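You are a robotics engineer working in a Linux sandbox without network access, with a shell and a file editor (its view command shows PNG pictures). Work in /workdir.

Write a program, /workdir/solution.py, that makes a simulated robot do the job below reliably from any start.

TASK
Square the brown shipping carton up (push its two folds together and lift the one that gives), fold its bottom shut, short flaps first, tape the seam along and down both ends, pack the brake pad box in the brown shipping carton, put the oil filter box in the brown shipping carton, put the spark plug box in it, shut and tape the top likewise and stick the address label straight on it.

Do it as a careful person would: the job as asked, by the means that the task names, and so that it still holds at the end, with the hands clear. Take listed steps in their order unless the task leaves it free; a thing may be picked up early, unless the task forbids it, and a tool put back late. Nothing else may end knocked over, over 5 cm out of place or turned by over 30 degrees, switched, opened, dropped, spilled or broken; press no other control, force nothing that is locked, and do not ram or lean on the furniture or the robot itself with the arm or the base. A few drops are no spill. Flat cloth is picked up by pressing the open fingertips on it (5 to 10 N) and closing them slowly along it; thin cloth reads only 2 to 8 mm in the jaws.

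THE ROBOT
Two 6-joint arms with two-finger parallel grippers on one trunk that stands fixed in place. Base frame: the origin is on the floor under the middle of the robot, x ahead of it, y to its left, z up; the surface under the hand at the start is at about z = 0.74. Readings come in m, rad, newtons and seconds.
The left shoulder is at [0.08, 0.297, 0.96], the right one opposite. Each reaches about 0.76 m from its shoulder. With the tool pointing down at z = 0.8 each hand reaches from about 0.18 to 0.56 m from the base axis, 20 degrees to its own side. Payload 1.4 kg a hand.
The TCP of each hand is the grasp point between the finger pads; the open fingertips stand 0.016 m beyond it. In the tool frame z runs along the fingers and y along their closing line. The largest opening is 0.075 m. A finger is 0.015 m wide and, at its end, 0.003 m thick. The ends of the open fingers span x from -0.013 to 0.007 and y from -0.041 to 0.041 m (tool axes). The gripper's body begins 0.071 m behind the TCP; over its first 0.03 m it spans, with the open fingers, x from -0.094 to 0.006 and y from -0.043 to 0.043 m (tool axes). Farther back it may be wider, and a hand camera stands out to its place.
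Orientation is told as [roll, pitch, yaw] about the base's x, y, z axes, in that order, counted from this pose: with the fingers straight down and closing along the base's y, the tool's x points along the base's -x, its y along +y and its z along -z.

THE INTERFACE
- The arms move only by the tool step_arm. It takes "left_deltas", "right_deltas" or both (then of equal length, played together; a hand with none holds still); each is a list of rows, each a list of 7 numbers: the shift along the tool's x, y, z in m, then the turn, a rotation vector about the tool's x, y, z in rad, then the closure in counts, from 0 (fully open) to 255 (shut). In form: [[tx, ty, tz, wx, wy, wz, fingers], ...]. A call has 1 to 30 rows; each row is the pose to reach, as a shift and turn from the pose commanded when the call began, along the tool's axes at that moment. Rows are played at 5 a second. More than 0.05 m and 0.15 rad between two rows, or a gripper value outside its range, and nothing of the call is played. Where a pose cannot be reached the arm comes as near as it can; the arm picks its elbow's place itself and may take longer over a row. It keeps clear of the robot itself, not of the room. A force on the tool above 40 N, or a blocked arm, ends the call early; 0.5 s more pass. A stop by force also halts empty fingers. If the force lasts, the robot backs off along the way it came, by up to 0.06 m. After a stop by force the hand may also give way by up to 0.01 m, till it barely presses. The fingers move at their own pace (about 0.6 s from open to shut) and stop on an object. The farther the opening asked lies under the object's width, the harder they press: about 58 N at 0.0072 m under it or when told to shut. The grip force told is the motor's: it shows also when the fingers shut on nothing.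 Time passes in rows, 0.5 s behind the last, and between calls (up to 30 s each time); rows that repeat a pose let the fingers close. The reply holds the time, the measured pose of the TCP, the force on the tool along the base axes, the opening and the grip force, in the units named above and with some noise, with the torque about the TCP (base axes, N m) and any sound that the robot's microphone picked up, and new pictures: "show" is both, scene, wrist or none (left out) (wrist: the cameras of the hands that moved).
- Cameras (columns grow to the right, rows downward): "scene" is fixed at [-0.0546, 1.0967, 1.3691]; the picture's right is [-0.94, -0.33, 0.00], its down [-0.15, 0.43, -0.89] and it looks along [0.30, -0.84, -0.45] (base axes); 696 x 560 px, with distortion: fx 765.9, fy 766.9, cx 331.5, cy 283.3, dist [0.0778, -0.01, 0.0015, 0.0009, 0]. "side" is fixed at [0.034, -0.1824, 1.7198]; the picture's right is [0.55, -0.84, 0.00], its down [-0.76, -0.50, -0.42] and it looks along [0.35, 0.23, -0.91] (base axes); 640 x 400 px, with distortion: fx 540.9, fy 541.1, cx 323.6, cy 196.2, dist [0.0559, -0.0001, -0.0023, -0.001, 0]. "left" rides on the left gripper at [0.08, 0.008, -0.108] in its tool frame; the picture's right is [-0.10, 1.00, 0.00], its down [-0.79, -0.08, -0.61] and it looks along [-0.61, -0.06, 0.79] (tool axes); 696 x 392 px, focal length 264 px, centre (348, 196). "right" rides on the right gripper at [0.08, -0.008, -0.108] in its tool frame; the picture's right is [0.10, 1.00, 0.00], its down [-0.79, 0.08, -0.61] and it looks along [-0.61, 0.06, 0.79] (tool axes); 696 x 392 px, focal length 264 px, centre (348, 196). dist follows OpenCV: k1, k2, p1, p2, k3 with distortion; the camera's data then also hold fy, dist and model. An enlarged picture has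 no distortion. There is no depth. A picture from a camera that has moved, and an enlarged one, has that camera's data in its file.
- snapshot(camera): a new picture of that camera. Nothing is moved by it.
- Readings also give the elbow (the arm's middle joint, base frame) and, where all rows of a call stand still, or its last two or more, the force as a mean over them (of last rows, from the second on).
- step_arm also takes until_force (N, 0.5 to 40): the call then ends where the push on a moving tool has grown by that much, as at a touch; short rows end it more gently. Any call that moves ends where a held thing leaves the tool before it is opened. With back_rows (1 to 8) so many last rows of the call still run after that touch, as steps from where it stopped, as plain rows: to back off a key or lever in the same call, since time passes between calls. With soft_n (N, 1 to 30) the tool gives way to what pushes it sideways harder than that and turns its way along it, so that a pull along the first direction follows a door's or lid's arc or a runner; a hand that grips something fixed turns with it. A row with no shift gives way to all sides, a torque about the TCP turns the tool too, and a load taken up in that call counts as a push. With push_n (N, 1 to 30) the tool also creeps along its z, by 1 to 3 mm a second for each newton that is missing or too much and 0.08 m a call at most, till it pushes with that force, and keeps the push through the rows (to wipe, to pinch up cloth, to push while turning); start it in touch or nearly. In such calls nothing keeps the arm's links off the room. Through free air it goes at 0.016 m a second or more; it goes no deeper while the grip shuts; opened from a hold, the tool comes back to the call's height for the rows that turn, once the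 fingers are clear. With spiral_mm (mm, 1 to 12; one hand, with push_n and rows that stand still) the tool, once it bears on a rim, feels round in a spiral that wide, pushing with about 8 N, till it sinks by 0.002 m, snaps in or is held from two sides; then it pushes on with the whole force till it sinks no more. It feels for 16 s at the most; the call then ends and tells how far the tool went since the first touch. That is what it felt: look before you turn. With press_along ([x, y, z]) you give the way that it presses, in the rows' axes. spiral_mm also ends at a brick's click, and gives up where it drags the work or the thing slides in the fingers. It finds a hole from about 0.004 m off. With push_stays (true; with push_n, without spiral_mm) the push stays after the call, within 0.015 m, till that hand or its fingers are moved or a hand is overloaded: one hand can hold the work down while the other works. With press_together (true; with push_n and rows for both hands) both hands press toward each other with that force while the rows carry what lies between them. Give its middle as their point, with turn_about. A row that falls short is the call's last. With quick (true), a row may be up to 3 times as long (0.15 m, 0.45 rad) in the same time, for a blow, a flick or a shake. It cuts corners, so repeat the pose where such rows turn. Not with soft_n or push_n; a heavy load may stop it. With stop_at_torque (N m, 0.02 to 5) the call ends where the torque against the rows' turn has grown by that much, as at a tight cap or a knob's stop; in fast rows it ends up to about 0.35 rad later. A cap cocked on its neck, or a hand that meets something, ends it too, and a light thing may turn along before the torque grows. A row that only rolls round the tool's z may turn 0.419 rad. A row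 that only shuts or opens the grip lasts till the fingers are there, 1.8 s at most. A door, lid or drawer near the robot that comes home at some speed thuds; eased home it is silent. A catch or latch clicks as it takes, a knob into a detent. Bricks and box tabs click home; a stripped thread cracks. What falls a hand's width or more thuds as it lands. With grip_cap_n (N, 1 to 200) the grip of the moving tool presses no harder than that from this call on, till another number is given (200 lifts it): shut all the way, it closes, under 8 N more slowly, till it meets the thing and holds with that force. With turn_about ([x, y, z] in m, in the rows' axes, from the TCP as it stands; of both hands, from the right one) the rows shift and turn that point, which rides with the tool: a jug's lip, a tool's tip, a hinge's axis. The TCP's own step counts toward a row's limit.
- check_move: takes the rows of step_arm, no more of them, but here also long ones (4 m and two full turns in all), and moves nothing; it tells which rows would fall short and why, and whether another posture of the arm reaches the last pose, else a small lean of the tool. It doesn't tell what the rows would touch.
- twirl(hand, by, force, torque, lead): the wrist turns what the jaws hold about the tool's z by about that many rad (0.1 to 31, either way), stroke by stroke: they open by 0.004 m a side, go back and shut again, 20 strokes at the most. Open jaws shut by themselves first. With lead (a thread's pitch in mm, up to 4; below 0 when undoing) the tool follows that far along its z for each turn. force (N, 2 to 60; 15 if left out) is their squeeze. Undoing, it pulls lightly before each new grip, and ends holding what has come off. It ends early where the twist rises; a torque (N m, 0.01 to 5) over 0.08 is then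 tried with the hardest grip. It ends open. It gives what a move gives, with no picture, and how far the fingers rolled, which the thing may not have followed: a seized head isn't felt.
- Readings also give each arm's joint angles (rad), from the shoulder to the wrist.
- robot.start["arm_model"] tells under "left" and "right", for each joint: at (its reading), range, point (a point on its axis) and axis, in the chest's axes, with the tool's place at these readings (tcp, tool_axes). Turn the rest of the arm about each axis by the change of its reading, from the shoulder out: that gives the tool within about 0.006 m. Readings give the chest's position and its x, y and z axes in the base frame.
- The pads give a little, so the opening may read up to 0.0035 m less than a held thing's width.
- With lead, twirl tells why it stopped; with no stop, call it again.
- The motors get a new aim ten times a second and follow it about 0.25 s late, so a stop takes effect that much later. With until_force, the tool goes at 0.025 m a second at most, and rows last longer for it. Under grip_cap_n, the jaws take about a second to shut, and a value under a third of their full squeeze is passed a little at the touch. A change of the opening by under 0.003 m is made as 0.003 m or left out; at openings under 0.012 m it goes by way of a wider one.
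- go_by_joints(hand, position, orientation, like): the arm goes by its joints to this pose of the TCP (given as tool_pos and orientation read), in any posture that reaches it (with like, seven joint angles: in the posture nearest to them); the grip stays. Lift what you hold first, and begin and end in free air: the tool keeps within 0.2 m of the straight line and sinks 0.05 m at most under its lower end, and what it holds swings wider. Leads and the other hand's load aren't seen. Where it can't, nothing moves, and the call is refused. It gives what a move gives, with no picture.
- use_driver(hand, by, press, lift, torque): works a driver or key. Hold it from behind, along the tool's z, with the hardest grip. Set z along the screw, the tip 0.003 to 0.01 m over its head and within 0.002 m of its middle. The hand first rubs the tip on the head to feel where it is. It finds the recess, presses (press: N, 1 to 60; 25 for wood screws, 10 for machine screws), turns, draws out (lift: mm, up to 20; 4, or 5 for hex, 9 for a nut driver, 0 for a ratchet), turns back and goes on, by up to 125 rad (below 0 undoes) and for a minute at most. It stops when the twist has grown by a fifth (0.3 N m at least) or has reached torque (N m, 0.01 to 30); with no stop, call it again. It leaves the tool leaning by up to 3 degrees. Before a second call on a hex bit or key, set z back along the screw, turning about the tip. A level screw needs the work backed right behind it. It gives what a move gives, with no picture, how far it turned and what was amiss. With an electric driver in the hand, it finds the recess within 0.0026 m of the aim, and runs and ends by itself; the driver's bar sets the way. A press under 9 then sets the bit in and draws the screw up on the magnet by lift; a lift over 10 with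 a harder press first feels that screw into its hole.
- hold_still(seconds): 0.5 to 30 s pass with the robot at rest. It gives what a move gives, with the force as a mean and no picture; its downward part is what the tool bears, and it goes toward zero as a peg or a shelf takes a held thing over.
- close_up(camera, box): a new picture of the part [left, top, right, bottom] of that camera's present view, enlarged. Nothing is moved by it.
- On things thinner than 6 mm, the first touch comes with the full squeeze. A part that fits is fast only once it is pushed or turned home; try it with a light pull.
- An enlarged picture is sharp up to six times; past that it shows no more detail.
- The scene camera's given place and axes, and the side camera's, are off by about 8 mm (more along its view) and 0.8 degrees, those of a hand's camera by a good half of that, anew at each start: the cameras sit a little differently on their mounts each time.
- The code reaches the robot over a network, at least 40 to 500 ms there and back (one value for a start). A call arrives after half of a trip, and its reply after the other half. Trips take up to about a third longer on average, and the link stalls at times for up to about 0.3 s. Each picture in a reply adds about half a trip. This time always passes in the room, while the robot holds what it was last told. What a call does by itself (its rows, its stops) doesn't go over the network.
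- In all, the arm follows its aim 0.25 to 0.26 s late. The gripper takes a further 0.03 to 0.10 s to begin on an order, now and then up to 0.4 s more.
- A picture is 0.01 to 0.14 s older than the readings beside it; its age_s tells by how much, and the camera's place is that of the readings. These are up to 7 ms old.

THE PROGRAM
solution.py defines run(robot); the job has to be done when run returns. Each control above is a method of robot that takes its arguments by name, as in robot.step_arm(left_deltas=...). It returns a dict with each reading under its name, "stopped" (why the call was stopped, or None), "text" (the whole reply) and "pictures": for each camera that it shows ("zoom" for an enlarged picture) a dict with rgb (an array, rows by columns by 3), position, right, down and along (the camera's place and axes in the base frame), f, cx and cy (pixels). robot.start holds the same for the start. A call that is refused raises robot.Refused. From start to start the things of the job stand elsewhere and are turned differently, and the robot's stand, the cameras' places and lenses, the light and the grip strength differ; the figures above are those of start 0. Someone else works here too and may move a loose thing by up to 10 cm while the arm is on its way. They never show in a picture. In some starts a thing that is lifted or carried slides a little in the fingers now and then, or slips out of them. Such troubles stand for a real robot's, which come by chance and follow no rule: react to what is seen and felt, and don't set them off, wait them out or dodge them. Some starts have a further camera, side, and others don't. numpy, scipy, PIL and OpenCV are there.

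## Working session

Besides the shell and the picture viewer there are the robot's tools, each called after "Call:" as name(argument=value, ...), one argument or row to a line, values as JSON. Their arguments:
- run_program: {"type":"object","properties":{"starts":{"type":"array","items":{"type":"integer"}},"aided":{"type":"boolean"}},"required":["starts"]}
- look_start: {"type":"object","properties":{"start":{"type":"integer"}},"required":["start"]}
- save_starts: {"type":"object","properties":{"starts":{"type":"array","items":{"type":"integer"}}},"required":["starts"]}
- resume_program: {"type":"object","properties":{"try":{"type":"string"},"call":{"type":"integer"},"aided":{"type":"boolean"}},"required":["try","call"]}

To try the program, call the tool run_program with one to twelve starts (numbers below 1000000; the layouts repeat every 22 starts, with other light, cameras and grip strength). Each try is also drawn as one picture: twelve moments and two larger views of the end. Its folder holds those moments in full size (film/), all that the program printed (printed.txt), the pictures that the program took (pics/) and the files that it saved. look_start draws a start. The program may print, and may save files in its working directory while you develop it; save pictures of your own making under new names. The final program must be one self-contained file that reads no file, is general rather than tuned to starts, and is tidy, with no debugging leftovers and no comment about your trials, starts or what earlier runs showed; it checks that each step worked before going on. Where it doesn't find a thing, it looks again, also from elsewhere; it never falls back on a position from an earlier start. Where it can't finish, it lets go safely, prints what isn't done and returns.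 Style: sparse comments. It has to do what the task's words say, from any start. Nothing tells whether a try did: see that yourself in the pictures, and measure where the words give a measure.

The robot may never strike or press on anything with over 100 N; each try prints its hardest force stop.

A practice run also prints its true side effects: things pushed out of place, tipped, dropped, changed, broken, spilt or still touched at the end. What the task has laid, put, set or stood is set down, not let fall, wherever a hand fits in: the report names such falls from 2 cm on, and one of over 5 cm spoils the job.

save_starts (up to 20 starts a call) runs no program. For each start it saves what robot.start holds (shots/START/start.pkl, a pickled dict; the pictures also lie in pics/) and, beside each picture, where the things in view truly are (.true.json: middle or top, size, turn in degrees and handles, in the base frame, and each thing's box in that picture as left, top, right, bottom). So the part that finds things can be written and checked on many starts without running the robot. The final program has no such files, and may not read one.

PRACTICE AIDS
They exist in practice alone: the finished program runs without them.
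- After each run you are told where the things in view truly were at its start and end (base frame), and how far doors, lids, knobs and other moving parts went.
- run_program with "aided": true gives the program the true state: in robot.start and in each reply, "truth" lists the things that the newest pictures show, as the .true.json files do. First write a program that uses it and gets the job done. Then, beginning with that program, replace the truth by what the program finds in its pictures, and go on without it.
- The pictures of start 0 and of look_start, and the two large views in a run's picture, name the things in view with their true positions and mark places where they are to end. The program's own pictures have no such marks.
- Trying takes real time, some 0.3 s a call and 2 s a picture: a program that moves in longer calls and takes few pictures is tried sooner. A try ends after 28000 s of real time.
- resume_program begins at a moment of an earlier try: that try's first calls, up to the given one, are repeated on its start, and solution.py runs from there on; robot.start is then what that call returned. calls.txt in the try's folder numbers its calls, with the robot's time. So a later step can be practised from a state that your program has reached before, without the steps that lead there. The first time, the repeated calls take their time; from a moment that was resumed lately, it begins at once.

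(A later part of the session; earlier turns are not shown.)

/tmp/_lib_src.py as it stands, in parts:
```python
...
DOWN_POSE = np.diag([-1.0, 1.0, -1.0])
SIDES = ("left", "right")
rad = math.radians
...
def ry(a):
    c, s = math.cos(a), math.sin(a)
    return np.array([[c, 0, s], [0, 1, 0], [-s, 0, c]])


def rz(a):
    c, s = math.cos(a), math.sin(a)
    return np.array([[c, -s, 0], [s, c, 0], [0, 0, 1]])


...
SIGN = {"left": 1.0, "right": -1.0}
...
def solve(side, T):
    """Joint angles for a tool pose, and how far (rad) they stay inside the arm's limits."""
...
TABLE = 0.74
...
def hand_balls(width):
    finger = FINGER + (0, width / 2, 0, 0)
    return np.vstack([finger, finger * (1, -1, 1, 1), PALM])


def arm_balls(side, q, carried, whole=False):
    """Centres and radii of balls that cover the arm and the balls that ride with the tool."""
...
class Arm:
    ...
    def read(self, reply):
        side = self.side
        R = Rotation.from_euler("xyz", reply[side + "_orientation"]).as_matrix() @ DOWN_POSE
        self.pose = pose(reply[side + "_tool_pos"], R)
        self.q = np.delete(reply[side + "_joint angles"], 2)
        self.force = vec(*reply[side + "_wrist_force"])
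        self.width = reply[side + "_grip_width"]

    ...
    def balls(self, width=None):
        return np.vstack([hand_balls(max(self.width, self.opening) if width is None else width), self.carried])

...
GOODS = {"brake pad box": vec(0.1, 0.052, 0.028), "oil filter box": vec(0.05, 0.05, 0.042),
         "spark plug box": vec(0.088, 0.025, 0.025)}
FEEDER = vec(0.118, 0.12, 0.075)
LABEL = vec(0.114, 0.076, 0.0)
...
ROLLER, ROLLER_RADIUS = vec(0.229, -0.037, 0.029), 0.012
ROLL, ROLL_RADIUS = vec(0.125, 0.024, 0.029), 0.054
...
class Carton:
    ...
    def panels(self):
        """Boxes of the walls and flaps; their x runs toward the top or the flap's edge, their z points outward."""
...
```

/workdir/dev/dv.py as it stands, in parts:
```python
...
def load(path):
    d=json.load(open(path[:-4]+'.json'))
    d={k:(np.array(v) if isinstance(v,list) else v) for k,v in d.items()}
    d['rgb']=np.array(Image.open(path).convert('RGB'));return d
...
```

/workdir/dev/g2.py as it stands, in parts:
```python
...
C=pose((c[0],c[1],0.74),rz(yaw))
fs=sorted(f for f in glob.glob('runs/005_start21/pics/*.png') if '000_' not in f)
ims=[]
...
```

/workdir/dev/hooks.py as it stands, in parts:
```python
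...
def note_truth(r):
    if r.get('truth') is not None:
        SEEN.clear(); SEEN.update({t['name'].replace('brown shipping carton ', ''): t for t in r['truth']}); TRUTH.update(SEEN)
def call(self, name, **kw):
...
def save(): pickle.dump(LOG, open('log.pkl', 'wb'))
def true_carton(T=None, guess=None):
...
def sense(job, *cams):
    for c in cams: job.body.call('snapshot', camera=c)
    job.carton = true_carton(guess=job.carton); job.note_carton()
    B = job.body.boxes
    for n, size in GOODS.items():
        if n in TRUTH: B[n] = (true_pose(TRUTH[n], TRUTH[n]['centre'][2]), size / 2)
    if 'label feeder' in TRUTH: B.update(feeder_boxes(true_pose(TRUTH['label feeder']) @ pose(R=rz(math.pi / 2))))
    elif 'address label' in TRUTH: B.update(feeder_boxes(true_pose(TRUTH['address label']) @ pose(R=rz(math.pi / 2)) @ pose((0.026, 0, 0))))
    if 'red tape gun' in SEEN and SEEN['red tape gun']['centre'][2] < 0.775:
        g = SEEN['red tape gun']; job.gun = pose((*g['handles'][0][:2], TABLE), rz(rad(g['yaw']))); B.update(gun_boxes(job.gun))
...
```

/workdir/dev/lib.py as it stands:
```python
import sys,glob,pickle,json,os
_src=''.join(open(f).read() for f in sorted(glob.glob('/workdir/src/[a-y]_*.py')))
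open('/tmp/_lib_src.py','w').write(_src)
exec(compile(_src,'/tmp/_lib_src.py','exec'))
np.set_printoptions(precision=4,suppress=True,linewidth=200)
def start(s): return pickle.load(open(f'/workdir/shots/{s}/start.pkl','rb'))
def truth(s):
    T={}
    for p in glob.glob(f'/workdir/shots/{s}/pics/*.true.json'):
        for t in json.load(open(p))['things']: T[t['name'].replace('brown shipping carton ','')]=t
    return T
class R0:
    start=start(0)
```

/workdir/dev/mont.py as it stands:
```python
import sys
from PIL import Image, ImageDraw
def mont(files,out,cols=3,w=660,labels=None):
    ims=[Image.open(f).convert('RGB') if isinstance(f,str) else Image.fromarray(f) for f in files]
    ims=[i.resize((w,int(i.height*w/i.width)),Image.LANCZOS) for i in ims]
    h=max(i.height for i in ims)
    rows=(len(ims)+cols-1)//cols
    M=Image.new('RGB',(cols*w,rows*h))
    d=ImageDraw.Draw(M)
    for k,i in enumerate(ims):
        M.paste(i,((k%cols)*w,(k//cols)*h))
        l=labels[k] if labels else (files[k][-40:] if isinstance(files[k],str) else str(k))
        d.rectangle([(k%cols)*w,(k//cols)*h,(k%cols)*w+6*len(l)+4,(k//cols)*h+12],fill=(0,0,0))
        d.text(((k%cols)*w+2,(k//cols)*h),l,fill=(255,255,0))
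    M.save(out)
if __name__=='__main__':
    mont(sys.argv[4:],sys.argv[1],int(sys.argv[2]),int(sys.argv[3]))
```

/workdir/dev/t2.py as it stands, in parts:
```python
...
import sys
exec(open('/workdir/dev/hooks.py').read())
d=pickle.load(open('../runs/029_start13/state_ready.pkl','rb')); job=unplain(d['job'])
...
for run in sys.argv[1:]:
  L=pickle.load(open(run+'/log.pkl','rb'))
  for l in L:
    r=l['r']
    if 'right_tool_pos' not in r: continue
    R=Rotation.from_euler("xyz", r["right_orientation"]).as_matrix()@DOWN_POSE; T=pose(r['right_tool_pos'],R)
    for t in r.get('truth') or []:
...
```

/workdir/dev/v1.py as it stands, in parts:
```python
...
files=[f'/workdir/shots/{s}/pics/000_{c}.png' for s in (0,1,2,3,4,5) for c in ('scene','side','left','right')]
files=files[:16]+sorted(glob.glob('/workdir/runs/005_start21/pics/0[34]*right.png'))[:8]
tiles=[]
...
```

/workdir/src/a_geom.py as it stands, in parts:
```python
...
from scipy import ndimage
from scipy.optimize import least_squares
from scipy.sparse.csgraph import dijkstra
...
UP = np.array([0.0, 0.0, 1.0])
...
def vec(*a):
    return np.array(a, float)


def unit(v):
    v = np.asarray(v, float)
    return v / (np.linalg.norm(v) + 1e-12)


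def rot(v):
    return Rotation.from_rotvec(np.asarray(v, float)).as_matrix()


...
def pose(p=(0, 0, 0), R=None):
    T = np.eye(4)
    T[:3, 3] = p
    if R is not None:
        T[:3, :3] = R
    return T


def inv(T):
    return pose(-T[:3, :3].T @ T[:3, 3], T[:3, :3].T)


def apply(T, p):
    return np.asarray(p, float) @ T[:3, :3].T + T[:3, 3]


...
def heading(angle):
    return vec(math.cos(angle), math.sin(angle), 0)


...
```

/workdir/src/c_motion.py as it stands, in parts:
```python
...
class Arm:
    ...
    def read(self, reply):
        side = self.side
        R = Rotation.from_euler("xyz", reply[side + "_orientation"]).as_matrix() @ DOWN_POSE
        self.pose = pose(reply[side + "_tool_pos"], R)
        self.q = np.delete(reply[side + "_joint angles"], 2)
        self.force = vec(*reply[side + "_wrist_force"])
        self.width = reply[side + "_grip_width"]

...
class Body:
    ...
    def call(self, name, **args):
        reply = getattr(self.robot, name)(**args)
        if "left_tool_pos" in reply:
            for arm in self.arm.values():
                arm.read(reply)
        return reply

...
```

View /tmp/m.png

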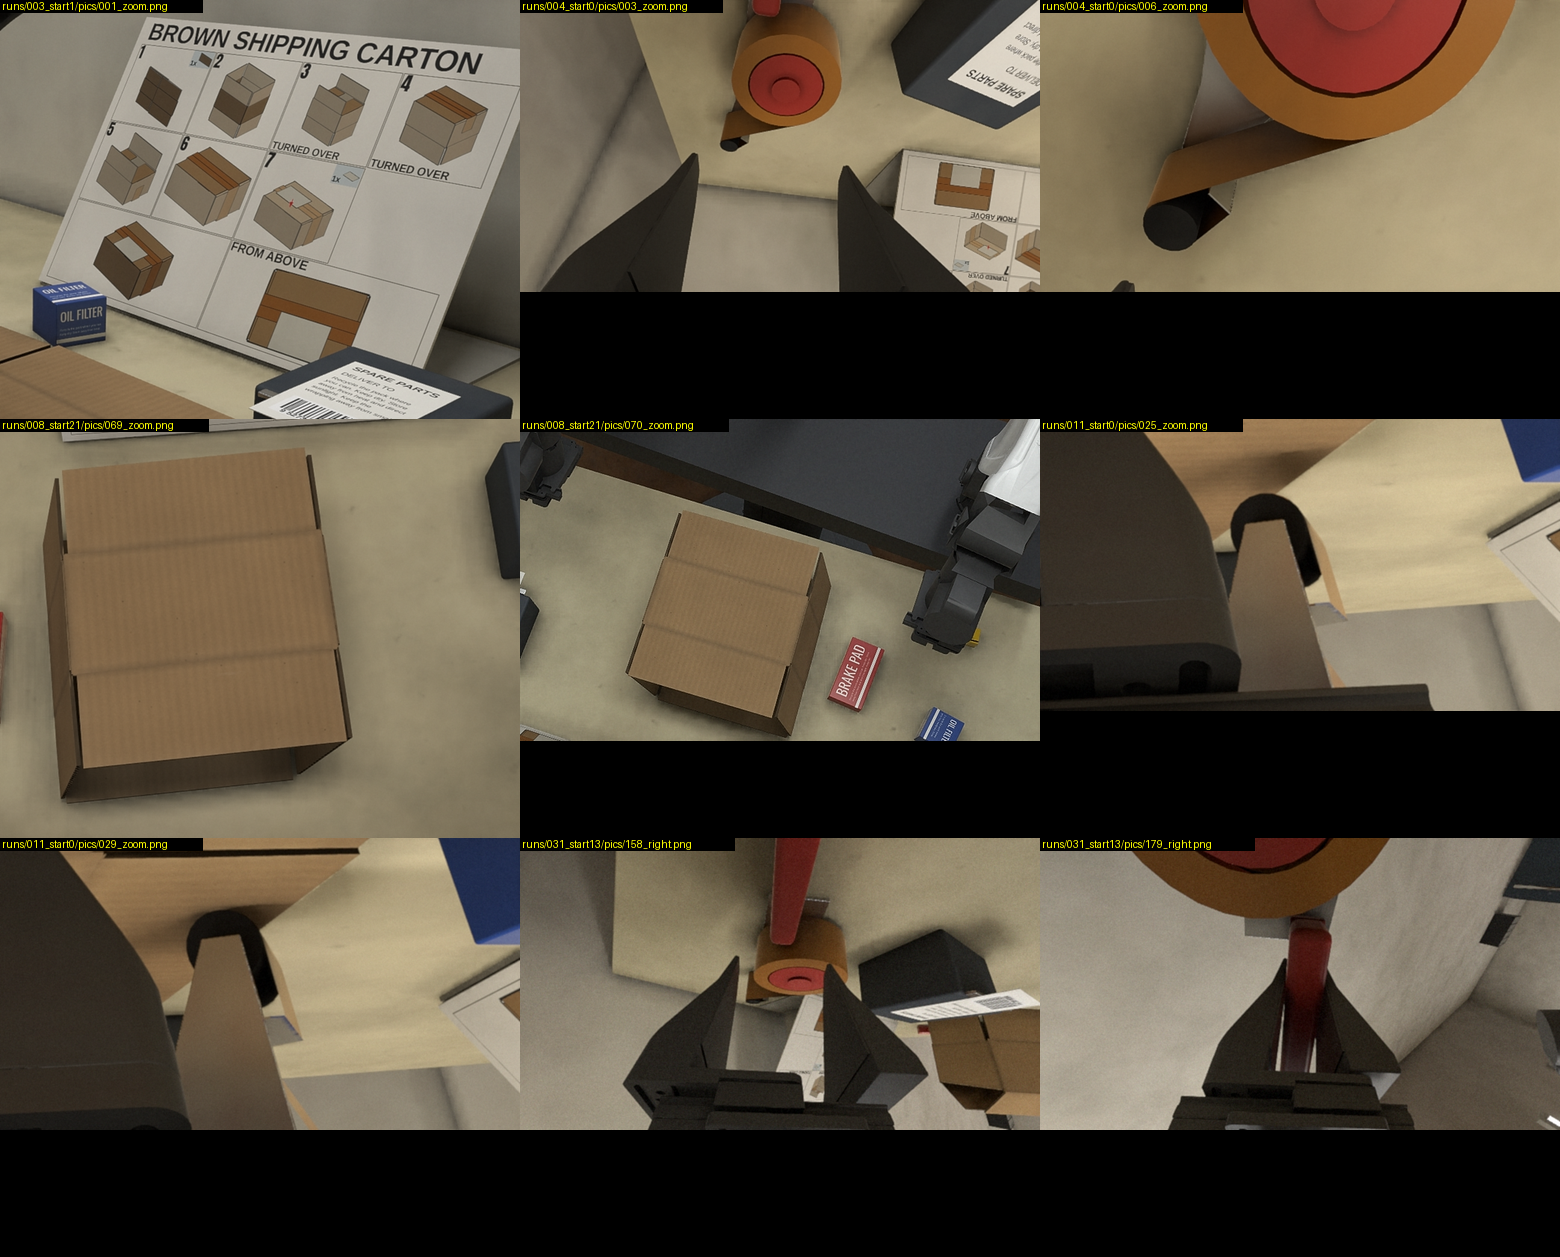

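```bash
cd /workdir && cat > src/e_vision.py <<'E'


# ---------------------------------------------------------------- fitting models to pictures

# Log ratios of red and blue to green, counted from the table's: middle, and the way along which shade spreads them.
HUES = {"table": ((0, 0), (0.01, -0.04)), "card": ((0.165, -0.15), (0.03, -0.06)), "tape": ((0.33, -0.56), (0.04, -0.13)),
        "red": ((0.8, 0.08), (0.3, -0.05)), "blue": ((-0.27, 0.66), (0.09, -0.17)), "yellow": ((0.13, -0.9), (0.03, -0.3)),
        "grey": ((-0.06, 0.2), (0.035, -0.06))}
TONES = {"white": ("grey", 1), "dark": ("grey", -1)}
COLOURS = [*HUES, *TONES]


class Prism:
    def __init__(self, outline, low, high, colour):
        a = np.asarray(outline, float)
        b = np.roll(a, -1, 0)
        out = np.array([unit((d[1], -d[0])) for d in b - a])
        self.normals = np.vstack([np.c_[out, np.zeros(len(a))], UP, -UP])
        self.offsets = np.r_[(out * a).sum(1), high, -low]
        at = lambda p, z: np.c_[p, np.full(len(p), z)]
        self.edges = np.concatenate([np.stack(e, 1) for e in ((at(a, low), at(b, low)), (at(a, high), at(b, high)), (at(a, low), at(a, high)))])
        self.colour = COLOURS.index(colour)


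def block(half, colour, middle=(0, 0, 0)):
    outline = np.array([(1, 1), (-1, 1), (-1, -1), (1, -1)]) * half[:2] + middle[:2]
    return Prism(outline, middle[2] - half[2], middle[2] + half[2], colour)


def drum(middle, radius, half, colour, sides=24):
    return Prism([middle[:2] + radius * heading(a)[:2] for a in np.arange(sides) * 2 * math.pi / sides], middle[2] - half, middle[2] + half, colour)


def cast(origin, rays, parts):
    """Depth, part and face normal that each ray meets first."""
    depth, index, normal = np.full(len(rays), 9.0), np.full(len(rays), -1), np.zeros((len(rays), 3))
    for k, (T, prism) in enumerate(parts):
        normals = prism.normals @ T[:3, :3].T
        slope = rays @ normals.T
        t = (prism.offsets - normals @ (origin - T[:3, 3])) / (slope + 1e-12)
        entries = np.where(slope < 0, t, -9)
        enter = entries.max(1)
        hit = (enter > 0) & (enter < np.where(slope < 0, 9, t).min(1)) & (enter < depth)
        depth[hit], index[hit], normal[hit] = enter[hit], k, normals[entries[hit].argmax(1)]
    return depth, index, normal


def nudge(p):
    return pose(p[:3], rot(p[3:6]))


class Unknown:
    """Numbers to be estimated, with what is believed of them beforehand."""

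    def __init__(self, value, spread):
        self.value = np.array(value, float)
        self.expect(spread)

    def expect(self, spread):
        self.mean, self.trust = self.value.copy(), np.diag(1 / (np.ones(len(self.value)) * spread) ** 2)


class Thing(Unknown):
    def __init__(self, value, spread, prisms, frames):
        super().__init__(value, spread)
        self.prisms, self.frames = prisms, frames

    def parts(self):
        return list(zip(self.frames(self.value), self.prisms))


class View:
    """A picture without distortion; where gives the camera's pose from the unknowns, balls hide what is behind the robot."""

    def __init__(self, picture, unknowns, where, balls, tint=None):
        self.focal, self.centre = vec(picture["f"], picture.get("fy", picture["f"])), vec(picture["cx"], picture["cy"]) - 0.5
        rgb = np.asarray(picture["rgb"], np.float32)
        if picture.get("dist") is not None:
            K = np.vstack([np.c_[np.diag(self.focal), self.centre], UP])
            rgb = cv2.undistort(rgb, K, np.array(picture["dist"], float))
        self.rgb, self.size = rgb, vec(*rgb.shape[1::-1])
        self.unknowns, self.where, self.balls = unknowns, where, balls
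        log = np.log(cv2.GaussianBlur(rgb, (0, 0), 0.8) + 6)
        self.image = np.dstack([cv2.GaussianBlur(log[..., ::2] - log[..., 1:2], (0, 0), 0.7), log.mean(2)])
        self.tint = self.table_tint() if tint is None else tint
        self.image -= np.float32([*self.tint, np.percentile(self.image[..., 2], 75)])

    def table_tint(self):
        red, blue, light = self.image.reshape(-1, 3).T
        pale = self.image.reshape(-1, 3)[(light > np.median(light)) & (blue < -0.1) & (blue + 1.6 * red < -0.04), :2]
        tint = np.median(pale, 0)
        for _ in range(5):
            tint = np.median(pale[np.linalg.norm(pale - tint, axis=1) < 0.06], 0)
        return tint

    @property
    def T(self):
        return self.where(*(u.value for u in self.unknowns))

    def project(self, points, T=None):
        local = apply(inv(self.T if T is None else T), points)
        return local[..., :2] / np.maximum(local[..., 2:], 1e-3) * self.focal + self.centre, local[..., 2]

    def rays(self, pixels):
        return np.insert((pixels - self.centre) / self.focal, 2, 1, -1) @ self.T[:3, :3].T

    def inside(self, pixels, margin=3):
        return ((pixels > margin) & (pixels < self.size - 1 - margin)).all(-1)

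    def hidden(self, rays, depth):
        centres, radii = self.balls[0] - self.T[:3, 3], self.balls[1]
        length = np.linalg.norm(rays, axis=1)
        ahead = rays @ centres.T / length[:, None]
        near = (centres ** 2).sum(1) - ahead ** 2 < radii ** 2
        return (near & (ahead > radii) & (ahead - radii < (depth * length)[:, None])).any(1)

    def sample(self, pixels):
        return cv2.remap(self.image, np.float32(pixels), None, cv2.INTER_LINEAR, borderMode=cv2.BORDER_REPLICATE)

    @staticmethod
    def likeness(values):
        """How much each pixel looks like each of the colours."""
        blur = 0.035 + 0.03 * np.clip(-values[..., 2] - 0.5, 0, 2)
        odds = []
        for middle, spread in HUES.values():
            off, way, long = values[..., :2] - np.float32(middle), np.float32(unit(spread)), np.linalg.norm(spread)
            wide = blur + 0.25 * long
            square = (off @ way) ** 2 / (long ** 2 + blur ** 2) + (off @ np.float32([way[1], -way[0]])) ** 2 / wide ** 2
            odds.append((1 + square / 6) ** -4)
        odds = np.stack(odds, -1)
        odds /= odds.sum(-1, keepdims=True) + 1e-3
        light = np.clip(2 * values[..., 2:] + 2.2, 0, 1)
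        odds[..., :1] *= np.clip(2 * values[..., 2:] + 3.2, 0.2, 1)
        return np.concatenate([odds, odds[..., -1:] * light, odds[..., -1:] * (1 - light)], -1)

    def outline(self, parts, step):
        """Points on the parts' visible edges: part, place, picture normal, and the colours inside and outside."""
        T, rows = self.T, []
        for k, (P, prism) in enumerate(parts):
            ends = apply(P, prism.edges)
            reach = np.maximum(np.linalg.norm(ends.mean(1) - T[:3, 3], axis=1), 0.1)
            counts = np.ceil(np.linalg.norm(ends[:, 1] - ends[:, 0], axis=1) * self.focal[0] / reach / step - 0.3).astype(int)
            edge = np.repeat(np.arange(len(ends)), counts)
            t = (np.arange(len(edge)) - np.repeat(np.cumsum(counts) - counts, counts) + 0.5) / counts[edge]
            way = ends[edge, 1] - ends[edge, 0]
            rows.append(np.c_[np.full(len(edge), k), ends[edge, 0] + t[:, None] * way, way])
        rows = np.vstack(rows)
        pixels, depth = self.project(rows[:, 1:4])
        keep = self.inside(pixels) & (depth > 0.03)
        keep[keep] = ~self.hidden(self.rays(pixels[keep]), depth[keep])
        part, points, pixels, depth = rows[keep, 0].astype(int), rows[keep, 1:4], pixels[keep], depth[keep]
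        normal = (self.project(points + 1e-3 * rows[keep, 4:])[0] - pixels)[:, ::-1] * (1, -1)
        normal /= np.linalg.norm(normal, axis=1, keepdims=True) + 1e-12
        probes = self.rays(pixels + vec(-3, -0.1, 0.1, 3)[:, None, None] * normal)
        far, index, face = (a.reshape(4, len(part), *a.shape[1:]) for a in cast(T[:3, 3], probes.reshape(-1, 3), parts))
        own = (index == part) & (np.abs(far - depth) < 0.004)
        colour = np.r_[[prism.colour for _, prism in parts], -1][index]
        same_face = lambda a, b: ((face[a] * face[b]).sum(1) > 0.85) & (np.abs(far[a] - far[b]) < 0.02)
        rim = (colour[1] != colour[2]) & (colour[0] == colour[1]) & (colour[2] == colour[3])
        crease = (colour == colour[0]).all(0) & ~same_face(1, 2) & same_face(0, 1) & same_face(2, 3)
        keep, flip = (own[1] | own[2]) & (rim | crease), ~own[1]
        normal[flip] *= -1
        return [a[keep] for a in (part, points, normal, np.where(flip, colour[2], colour[1]), np.where(flip, colour[1], colour[2]))]

    def match(self, parts, reach, step=7):
        """Where the picture shows the parts' edges: part, model point, picture normal, found pixel and confidence."""
        part, points, normal, inner, outer = self.outline(parts, step)
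        if not len(part):
            return part, points, normal, normal, np.zeros(0)
        t = np.arange(-reach - 4, reach + 5)
        pixels = self.project(points)[0]
        lines = pixels[:, None] + t[:, None] * normal[:, None]
        values = sum(self.sample(lines + side * normal[:, None, ::-1] * (1, -1)) for side in (-1.5, 0, 1.5)) / 3
        odds = ndimage.uniform_filter1d(self.likeness(values), 3, axis=1)
        row, crease = np.arange(len(part)), (inner == outer)[:, None]
        within, beyond = odds[row, :, inner], odds[row, :, outer]
        beyond = np.where(crease, beyond, (1 - within) * np.where(outer[:, None] < 0, 1, 0.25 + 0.75 * beyond))
        slope = np.linalg.norm((values[:, 2:] - values[:, :-2]) * (2, 2, 1), axis=2)
        middle, before, after = slope[:, 3:-3], slope[:, 2:-4], slope[:, 4:-2]
        score = within[:, 1:-7] * beyond[:, 7:-1] * middle ** 2 / (middle ** 2 + 0.012) * (middle >= np.maximum(before, after))
        score *= self.inside(lines[:, 4:-4])
        k = (score * np.exp(-(t[4:-4] / reach) ** 2)).argmax(1)
        shift = t[4:-4][k] + 0.5 * (after - before)[row, k] / np.maximum((2 * middle - before - after)[row, k], 1e-3)
        confidence = score[row, k] * np.where(crease[:, 0], 0.4 * (reach < 9), 1)
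        return part, points, normal, pixels + np.clip(shift, -reach, reach)[:, None] * normal, np.where(confidence > 0.1, confidence, 0)


def twists(frames, value):
    """How frames shift and turn, about the base's origin, with each of the numbers that give them."""
    base = np.linalg.inv(np.array(frames(value)))
    D = np.array([np.array(frames(value + 1e-5 * e)) @ base for e in np.eye(len(value))]) / 1e-5
    return np.stack([D[..., 0, 3], D[..., 1, 3], D[..., 2, 3], D[..., 2, 1], D[..., 0, 2], D[..., 1, 0]], -1).transpose(1, 2, 0)


def fit(views, things, free, reaches):
    """Adjusts the free unknowns until the things' edges lie on the pictures'; returns how much of each thing was confirmed."""
    starts = np.cumsum([0] + [len(u.value) for u in free])
    columns = {id(u): slice(a, b) for u, a, b in zip(free, starts, starts[1:])}
    owner = np.concatenate([[k] * len(thing.prisms) for k, thing in enumerate(things)])
    for reach in reaches:
        parts = [part for thing in things for part in thing.parts()]
        found = [view.match(parts, math.ceil(reach)) for view in views]
        undo = np.linalg.inv([T for T, _ in parts])
        for scale in (reach / 2, reach / 3, reach / 4):
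            moved = np.array([T for thing in things for T in thing.frames(thing.value)]) @ undo
            motion = np.zeros((len(parts), 6, starts[-1]))
            for k, thing in enumerate(things):
                if id(thing) in columns:
                    motion[owner == k, :, columns[id(thing)]] = twists(thing.frames, thing.value)
            normal_matrix = block_diag(*(u.trust for u in free))
            pull = normal_matrix @ np.concatenate([u.mean - u.value for u in free])
            seen = np.zeros((len(things), len(views), 2))
            for v, (view, (part, points, normal, pixels, confidence)) in enumerate(zip(views, found)):
                T, points = view.T, (moved[part, :3, :3] @ points[..., None])[..., 0] + moved[part, :3, 3]
                at, depth = view.project(points)
                miss = ((pixels - at) * normal).sum(1)
                slope = np.c_[normal * view.focal, -(normal * (at - view.centre)).sum(1)] / depth[:, None] @ T[:3, :3].T
                lever = np.c_[slope, np.cross(points, slope)]
                J = np.einsum("ni,nij->nj", lever, motion[part])
                values = [u.value for u in view.unknowns]
                for k, u in enumerate(view.unknowns):
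                    if id(u) in columns:
                        J[:, columns[id(u)]] -= lever @ twists(lambda p: [view.where(*values[:k], p, *values[k + 1:])], u.value)[0]
                weight = confidence / (1 + (miss / max(scale, 0.8)) ** 2) ** 2 / max(scale, 1.5) ** 2
                normal_matrix += J.T @ (J * weight[:, None])
                pull += J.T @ (miss * weight)
                np.add.at(seen[:, v], owner[part], np.c_[(confidence > 0) & (np.abs(miss) < 2), np.ones(len(part))])
            step = np.linalg.solve(normal_matrix, pull)
            for u in free:
                u.value = u.value + step[columns[id(u)]]
    covariance = np.linalg.inv(normal_matrix)
    for u in free:
        u.covariance = covariance[columns[id(u)], columns[id(u)]]
    for thing, counts in zip(things, seen):
        thing.seen = counts
E
sed -i 's/^from scipy.optimize import least_squares/from scipy.linalg import block_diag/' src/a_geom.py
cat > dev/vl.py <<'E'
from lib import *
import dv
from PIL import Image
def cam_pose(p): 
    R=Rotation.from_matrix(np.column_stack([p['right'],p['down'],p['along']])).as_matrix(); return pose(p['position'],R)
def draw(view,things,reach=4,scale=1):
    im=cv2.resize(np.clip(view.rgb,0,255).astype('u1'),None,fx=scale,fy=scale); parts=[p for t in things for p in t.parts()]
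    part,points,normal,pix,conf=view.match(parts,reach); at=view.project(points)[0]
    P=lambda p:tuple(np.round((p+0.5)*scale-0.5).astype(int).tolist())
    for a,b,c in zip(at,pix,conf):
        if c>0: cv2.line(im,P(a),P(b),(255,255,0),1)
        cv2.circle(im,P(a),1,(0,255,0) if c>0 and np.linalg.norm(a-b)<2 else (255,0,255),-1)
    return im
def sheet(ims,cols,w,out='/tmp/m.png'):
    ims=[cv2.resize(i,(w,int(i.shape[0]*w/i.shape[1])),interpolation=cv2.INTER_AREA) for i in ims]; rows=[]
    for k in range(0,len(ims),cols):
        h=max(i.shape[0] for i in ims[k:k+cols]); r=np.zeros((h,w*cols,3),'u1')
        for j,i in enumerate(ims[k:k+cols]): r[:i.shape[0],j*w:(j+1)*w]=i
        rows.append(r)
    Image.fromarray(np.vstack(rows)).save(out)
PAL=np.array([(230,220,160),(150,90,40),(255,140,0),(255,0,0),(0,0,255),(255,255,0),(0,0,0),(255,255,255),(60,60,80)])
def classes(view): return np.clip(view.likeness(view.image)@PAL,0,255).astype('u1')
E
cd dev && cat > v3.py <<'E'
from vl import *
ims=[]
for f in ['shots/0/pics/000_scene.png','shots/2/pics/000_scene.png','shots/3/pics/000_scene.png','shots/8/pics/000_scene.png','runs/031_start13/pics/221_scene.png','shots/2/pics/000_right.png','shots/7/pics/000_left.png','shots/11/pics/000_right.png','shots/14/pics/000_side.png','runs/005_start21/pics/037_right.png','runs/005_start21/pics/043_right.png','runs/031_start13/pics/158_right.png']:
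    p=dv.load('/workdir/'+f); v=View(p,[],None,None); print(v.tint); ims.append(classes(v))
sheet(ims,4,400)
E
python3 v3.py
```

```text
[ 0.0827 -0.2331]
[ 0.039  -0.1276]
[ 0.0902 -0.2377]
[ 0.097  -0.2416]
[ 0.0631 -0.197 ]
[ 0.0957 -0.2428]
[ 0.1319 -0.2585]
[ 0.0875 -0.2089]
[ 0.075  -0.2495]
[ 0.064 -0.205]
[ 0.0641 -0.2049]
[ 0.0831 -0.2303]
```

View /tmp/m.png

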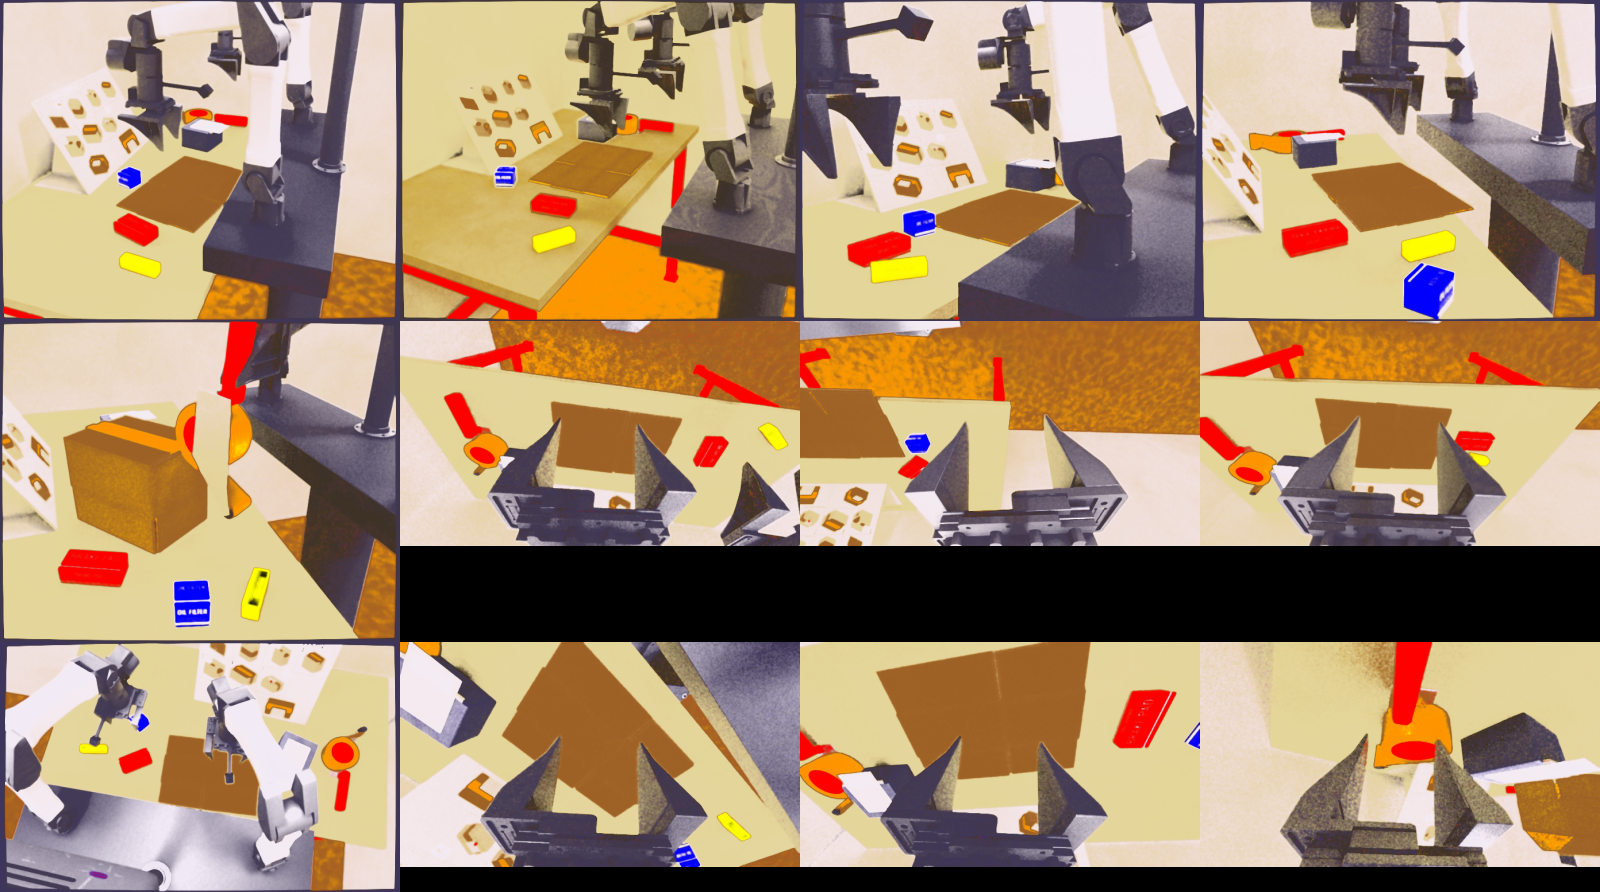

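```bash
cd /workdir && python3 - <<'E'
import re
s=open('src/e_vision.py').read()
s=s.replace('''            rgb = cv2.undistort(rgb, K, np.array(picture["dist"], float))
''','''            maps = cv2.initUndistortRectifyMap(K, np.array(picture["dist"], float), None, K, rgb.shape[1::-1], cv2.CV_32FC1)
            rgb = cv2.remap(rgb, *maps, cv2.INTER_CUBIC, borderMode=cv2.BORDER_REPLICATE).clip(0, 255)
            self.margin = 12
''').replace('''        rgb = np.asarray(picture["rgb"], np.float32)
''','''        rgb, self.margin = np.asarray(picture["rgb"], np.float32), 3
''').replace('''    def inside(self, pixels, margin=3):
        return ((pixels > margin) & (pixels < self.size - 1 - margin)).all(-1)''','''    def inside(self, pixels):
        return ((pixels > self.margin) & (pixels < self.size - 1 - self.margin)).all(-1)''')
s=s.replace('''        red, blue, light = self.image.reshape(-1, 3).T
        pale = self.image.reshape(-1, 3)[(light > np.median(light)) & (blue < -0.1) & (blue + 1.6 * red < -0.04), :2]
        tint = np.median(pale, 0)
        for _ in range(5):
            tint = np.median(pale[np.linalg.norm(pale - tint, axis=1) < 0.06], 0)
        return tint
''','''        pixels = self.project(np.stack([*np.mgrid[0.3:0.7:0.01, -0.6:0.5:0.01], np.full((40, 110), TABLE)], -1))[0]
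        values = self.sample(pixels)[self.inside(pixels)]
        red, blue, light = values.T
        pale = values[(light > 4.2) & (blue < -0.12) & (blue + 1.7 * red < -0.03) & (np.abs(red - 0.08) < 0.09), :2]
        tint = np.median(pale, 0) if len(pale) > 30 else vec(0.075, -0.22)
        for _ in range(4):
            near = pale[np.linalg.norm(pale - tint, axis=1) < 0.05]
            tint = np.median(near, 0) if len(near) else tint
        return tint
''').replace('"grey": ((-0.06, 0.2), (0.035, -0.06))','"grey": ((-0.055, 0.175), (0.035, -0.07))')
open('src/e_vision.py','w').write(s)
E
cat > src/f_models.py <<'E'


# ---------------------------------------------------------------- models of the things

def on_table(p):
    return pose((p[0], p[1], TABLE), rz(p[2]))


def rigid(p, spread, prisms, offsets=None):
    offsets = offsets or [np.eye(4)] * len(prisms)
    return Thing(p, spread, prisms, lambda p: [on_table(p) @ T for T in offsets])


def table_model(p):
    """Origin in the middle of the front edge, x away from the robot."""
    return rigid(p, (0.1, 0.2, 0.2), [block(vec(0.3, 0.6, 0.0125), "table", (0.3, 0, -0.0125))])


def leaflet_model(p):
    """Origin in the middle of the board's foot, x away from the robot."""
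    return rigid(p, (0.05, 0.05, 0.2), [block(vec(0.001, 0.21, 0.148), "white", (0, 0, 0.148))], [pose(R=ry(rad(27)))])


def goods_model(name, p):
    colour = dict(zip(GOODS, ("red", "blue", "yellow")))[name]
    return rigid(p, (0.03, 0.03, 0.5), [block(GOODS[name] / 2, colour, (0, 0, GOODS[name][2] / 2))])


def feeder_model(p):
    return rigid(p, (0.03, 0.03, 0.3), [block(FEEDER / 2 - (0.001, 0.001, 0.0005), "dark", (0, 0, FEEDER[2] / 2)),
                                        block(LABEL / 2 + (0, 0, 0.0002), "white", (-0.026, 0, FEEDER[2]))])


def gun_prisms():
    return [block(vec(0.0625, 0.011, 0.017), "red", (0, 0, 0.029)), drum(ROLL, ROLL_RADIUS, 0.024, "tape"),
            drum(ROLL, 0.037, 0.0245, "red"), drum(ROLLER, ROLLER_RADIUS, 0.026, "dark", 12)]


def gun_model(p):
    return rigid(p, (0.03, 0.03, 0.3), gun_prisms())
E
cd dev && cat > v4.py <<'E'
from vl import *
run='/workdir/runs/005_start21'
L=pickle.load(open(run+'/log.pkl','rb')); T=truth(21)
print(L[3].keys())
for l in L:
    for t in l['r'].get('truth') or []: T[t['name'].replace('brown shipping carton ','')]=t
exec(open('/workdir/dev/hooks.py').read())
c=true_carton(T); P=c.panels()
carton=Thing([0],1,[block(h,'card') for _,h in P.values()],lambda p:[F for F,_ in P.values()])
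xy=lambda n,d=0:(*T[n]['centre'][:2],rad(T[n]['yaw']+d))
goods=[goods_model(n,xy(n)) for n in GOODS]
feeder=feeder_model(xy('label feeder',90)); g=T['red tape gun']; gun=gun_model((*g['handles'][0][:2],rad(g['yaw'])))
lf=xy('leaflet',90); leaf=leaflet_model((lf[0]-0.0965,lf[1]-0.005,lf[2])); table=table_model((0.24,-0.06,lf[2]))
things=[carton,*goods,feeder,gun,leaf,table]
files=sorted(glob.glob(run+'/pics/*.png')); views=[]; info=[]
reads=[start(21)]+[l['r'] for l in L if 'left_tool_pos' in l['r']]
for f in files:
    p=dv.load(f); cam=f.split('_')[-1][:-4]; C=cam_pose(p)
    def tp(r,s): return pose(r[s+'_tool_pos'],Rotation.from_euler("xyz", r[s+"_orientation"]).as_matrix()@DOWN_POSE)
    r=reads[0] if cam not in SIDES else min(reads,key=lambda r:np.linalg.norm(apply(tp(r,cam),(0.08,0.008*SIGN[cam],-0.108))-C[:3,3]))
    b=[arm_balls(s,np.delete(r[s+'_joint angles'],2),hand_balls(0.075),True) for s in SIDES]
    balls=(np.vstack([x[0][0] for x in b]),np.concatenate([x[1] for x in b]))
    u=Unknown(np.zeros(6),[0.012]*3+[0.06]*3 if cam in SIDES else [0.008]*3+[0.015]*3)
    v=View(p,[u],lambda p,C=C:pose(C[:3,3]+p[:3],rot(p[3:])@C[:3,:3]),balls); views.append(v); info.append((cam,r,C,tp(r,cam) if cam in SIDES else None))
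t=time.time()
for v in views: fit([v],[carton,*goods,feeder],v.unknowns,(40,25,12,6))
print(time.time()-t)
fit(views,things,[table,leaf],(40,25,12,6))
fit(views,things,[v.unknowns[0] for v in views]+[table,leaf,gun,feeder],(6,4,3))
print(table.value,leaf.value,lf,gun.value-gun.mean,feeder.value-feeder.mean)
for v,(cam,r,C,Tt) in zip(views,info):
    u=v.unknowns[0]; s=''
    if Tt is not None: s=f"tcp {1000*(apply(v.T@inv(C),Tt[:3,3])-Tt[:3,3]).round(4)} rot(tool) {np.degrees(Tt[:3,:3].T@u.value[3:]).round(1)} q {np.degrees(np.delete(r[cam+'_joint angles'],2)).round()}"
    print(cam,(1000*u.value[:3]).round(1),np.degrees(u.value[3:]).round(1),s)
pickle.dump([(i,v.T,v.unknowns[0].covariance) for i,v in zip(info,views)],open('/tmp/cams21.pkl','wb'))
sheet([draw(v,things) for v in views[1:7]],2,780)
E
python3 v4.py
```

```text
dict_keys(['n', 'name', 'kw', 'r', 'real', 'pics'])
2.489914655685425
[ 0.2031 -0.0678  0.0554] [ 0.6071 -0.067   0.0515] (0.696, -0.06, 0.05235987755982989) [0.0022 0.0014 0.007 ] [-0.0039 -0.0027 -0.008 ]
left [-7.8  4.9 11.5] [-0.2  1.  -2.6] tcp [-10.    0.9  10.2] rot(tool) [0.3 0.9 2.6] q [18. 16. 93. 72. 90. 17.]
right [ 4.4 -9.4  3.8] [-2.4  2.5  0.7] tcp [ -0.4 -13.1   0.1] rot(tool) [ 2.4  2.5 -0.7] q [45. 19. 82. 79. 90. 45.]
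scene [ 3.4 -0.5  7.6] [-0.4 -0.4 -0.6] 
side [ 0.7 -5.8  0.2] [-0.2  0.1  0.1] 
right [ 3.4 -8.3 -2.3] [-2.6  1.9  0.5] tcp [ -0.1 -13.   -1.5] rot(tool) [ 3.2 -0.7 -0.1] q [45. 36. 78. 68. 83. 95.]
right [ 4.8 -6.8  6.2] [-1.5  2.4  0.2] tcp [-0.1 -9.5  3.3] rot(tool) [-0.8  2.7  0.3] q [ 29.  20.  91.  76.  80. -19.]
right [ 8.4 -6.4  4.8] [-1.2  3.   0.3] tcp [ 1.8 -9.   3.7] rot(tool) [2.7 1.5 0.7] q [27. 50. 65. 75. 71. 65.]
right [  1.  -11.   -2.1] [-2.4  2.8  0.6] tcp [ -3.4 -13.5  -7.7] rot(tool) [ 3.1  2.  -0.1] q [ 37.   3. 130.  22.  81.  58.]
right [  5.1 -12.6   3.4] [-2.   2.1  0.6] tcp [  1.1 -16.    1.8] rot(tool) [ 2.6  1.3 -0.4] q [46. 49. 64. 72. 86. 63.]
right [ 7.3 -8.5  6.5] [-2.3  2.5  0.1] tcp [  2.1 -13.1   2.9] rot(tool) [ 0.2  3.3 -0.4] q [46. 24. 89. 75. 95.  7.]
right [  1.5 -11.7   2.3] [-2.6  3.1  0.9] tcp [ -3.3 -14.1  -3. ] rot(tool) [ 2.6  2.8 -1.4] q [ 43.   2. 126.  41.  99.  49.]
right [ 3.7 -8.1  3.7] [-1.3  2.3  0.6] tcp [ -1.3 -10.5   2. ] rot(tool) [2.3 1.3 0.4] q [ 31.  22. 112.  49.  69.  61.]
right [-0.4 -6.7 -2.4] [-2.1  1.2  0.3] tcp [ -2.8 -11.2  -1.2] rot(tool) [ 1.9 -1.4  0.4] q [ 37.  32.  92.  55.  72. 104.]
right [  5.2 -10.4   2.9] [-2.1  2.5  0.4] tcp [  0.3 -14.    0.2] rot(tool) [ 2.6  2.1 -0.3] q [43. 32. 76. 74. 88. 54.]
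right [ 4.6 -9.2  4.7] [-1.9  2.8  0.4] tcp [ -1.  -12.5   1.3] rot(tool) [ 2.1  2.6 -0.2] q [36. 21. 95. 67. 87. 39.]
right [ 8.3 -7.7  6.6] [-1.7  2.1  0.2] tcp [  3.4 -11.4   4.9] rot(tool) [1.4 2.1 0.9] q [36. 41. 74. 81. 68. 31.]
left [-8.  10.2  0.8] [ 2.1 -0.1 -2.9] tcp [-9.8  9.1 -0.5] rot(tool) [-1.4  0.6  3.2] q [64. 44. 62. 68. 99. 44.]
left [-7.6  2.5  5.6] [ 1.   0.1 -2.9] tcp [-7.8  1.1  5.5] rot(tool) [-1.4  0.2  2.7] q [44. 37. 66. 69. 76. 71.]
left [-5.4  4.1  6.4] [ 0.8  0.4 -2.6] tcp [-6.3  2.7  5.9] rot(tool) [-1.2  0.4  2.5] q [49. 35. 73. 71. 81. 63.]
left [-6.3  3.8  6. ] [ 0.9  0.9 -2.7] tcp [-7.2  1.9  5.1] rot(tool) [-1.   0.5  2.7] q [52. 35. 75. 71. 92. 66.]
left [-7.1  2.1  7.7] [ 0.5 -0.1 -3. ] tcp [-7.1  0.6  7.8] rot(tool) [-1.3  0.2  2.7] q [42. 35. 69. 71. 69. 74.]
left [-8.2  1.9  4.8] [ 1.5 -0.4 -2.8] tcp [-6.9  1.6  5.5] rot(tool) [-1.4 -0.4  2.9] q [ 44.  21. 114.  24.  77. 100.]
left [-8.   9.1  8.4] [ 0.9  0.2 -2.8] tcp [-11.1   6.5   7.2] rot(tool) [-0.4  1.4  2.5] q [ 29.   8. 115.  41.  72.  22.]
left [ 1.2 12.5  7.7] [ 0.1 -0.6 -2.7] tcp [-2.9 11.3  7.7] rot(tool) [0.1 0.9 2.6] q [ 24.  39.  69.  71.  62. -23.]
left [ 1.2 10.7  7.7] [-0.6 -0.4 -2.5] tcp [-1.1  8.7  8.5] rot(tool) [-0.4  0.5  2.6] q [38. 44. 72. 76. 63. 10.]
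left [-5.8 -0.3  9.1] [ 0.4 -0.1 -2.8] tcp [-4.4 -1.5  9.3] rot(tool) [-1.   0.1  2.7] q [ 31.  23. 111.  32.  73.  99.]
left [-6.6 -3.   8.7] [ 0.7 -0.1 -2.6] tcp [-5.  -3.6  9.1] rot(tool) [-0.9 -0.3  2.5] q [ 36.  24. 107.  39.  77.  99.]
left [-7.8 -0.9  9.6] [ 0.4 -0.6 -2.7] tcp [-6.  -1.9 10.1] rot(tool) [-0.8 -0.3  2.7] q [34. 41. 82. 51. 68. 85.]
```

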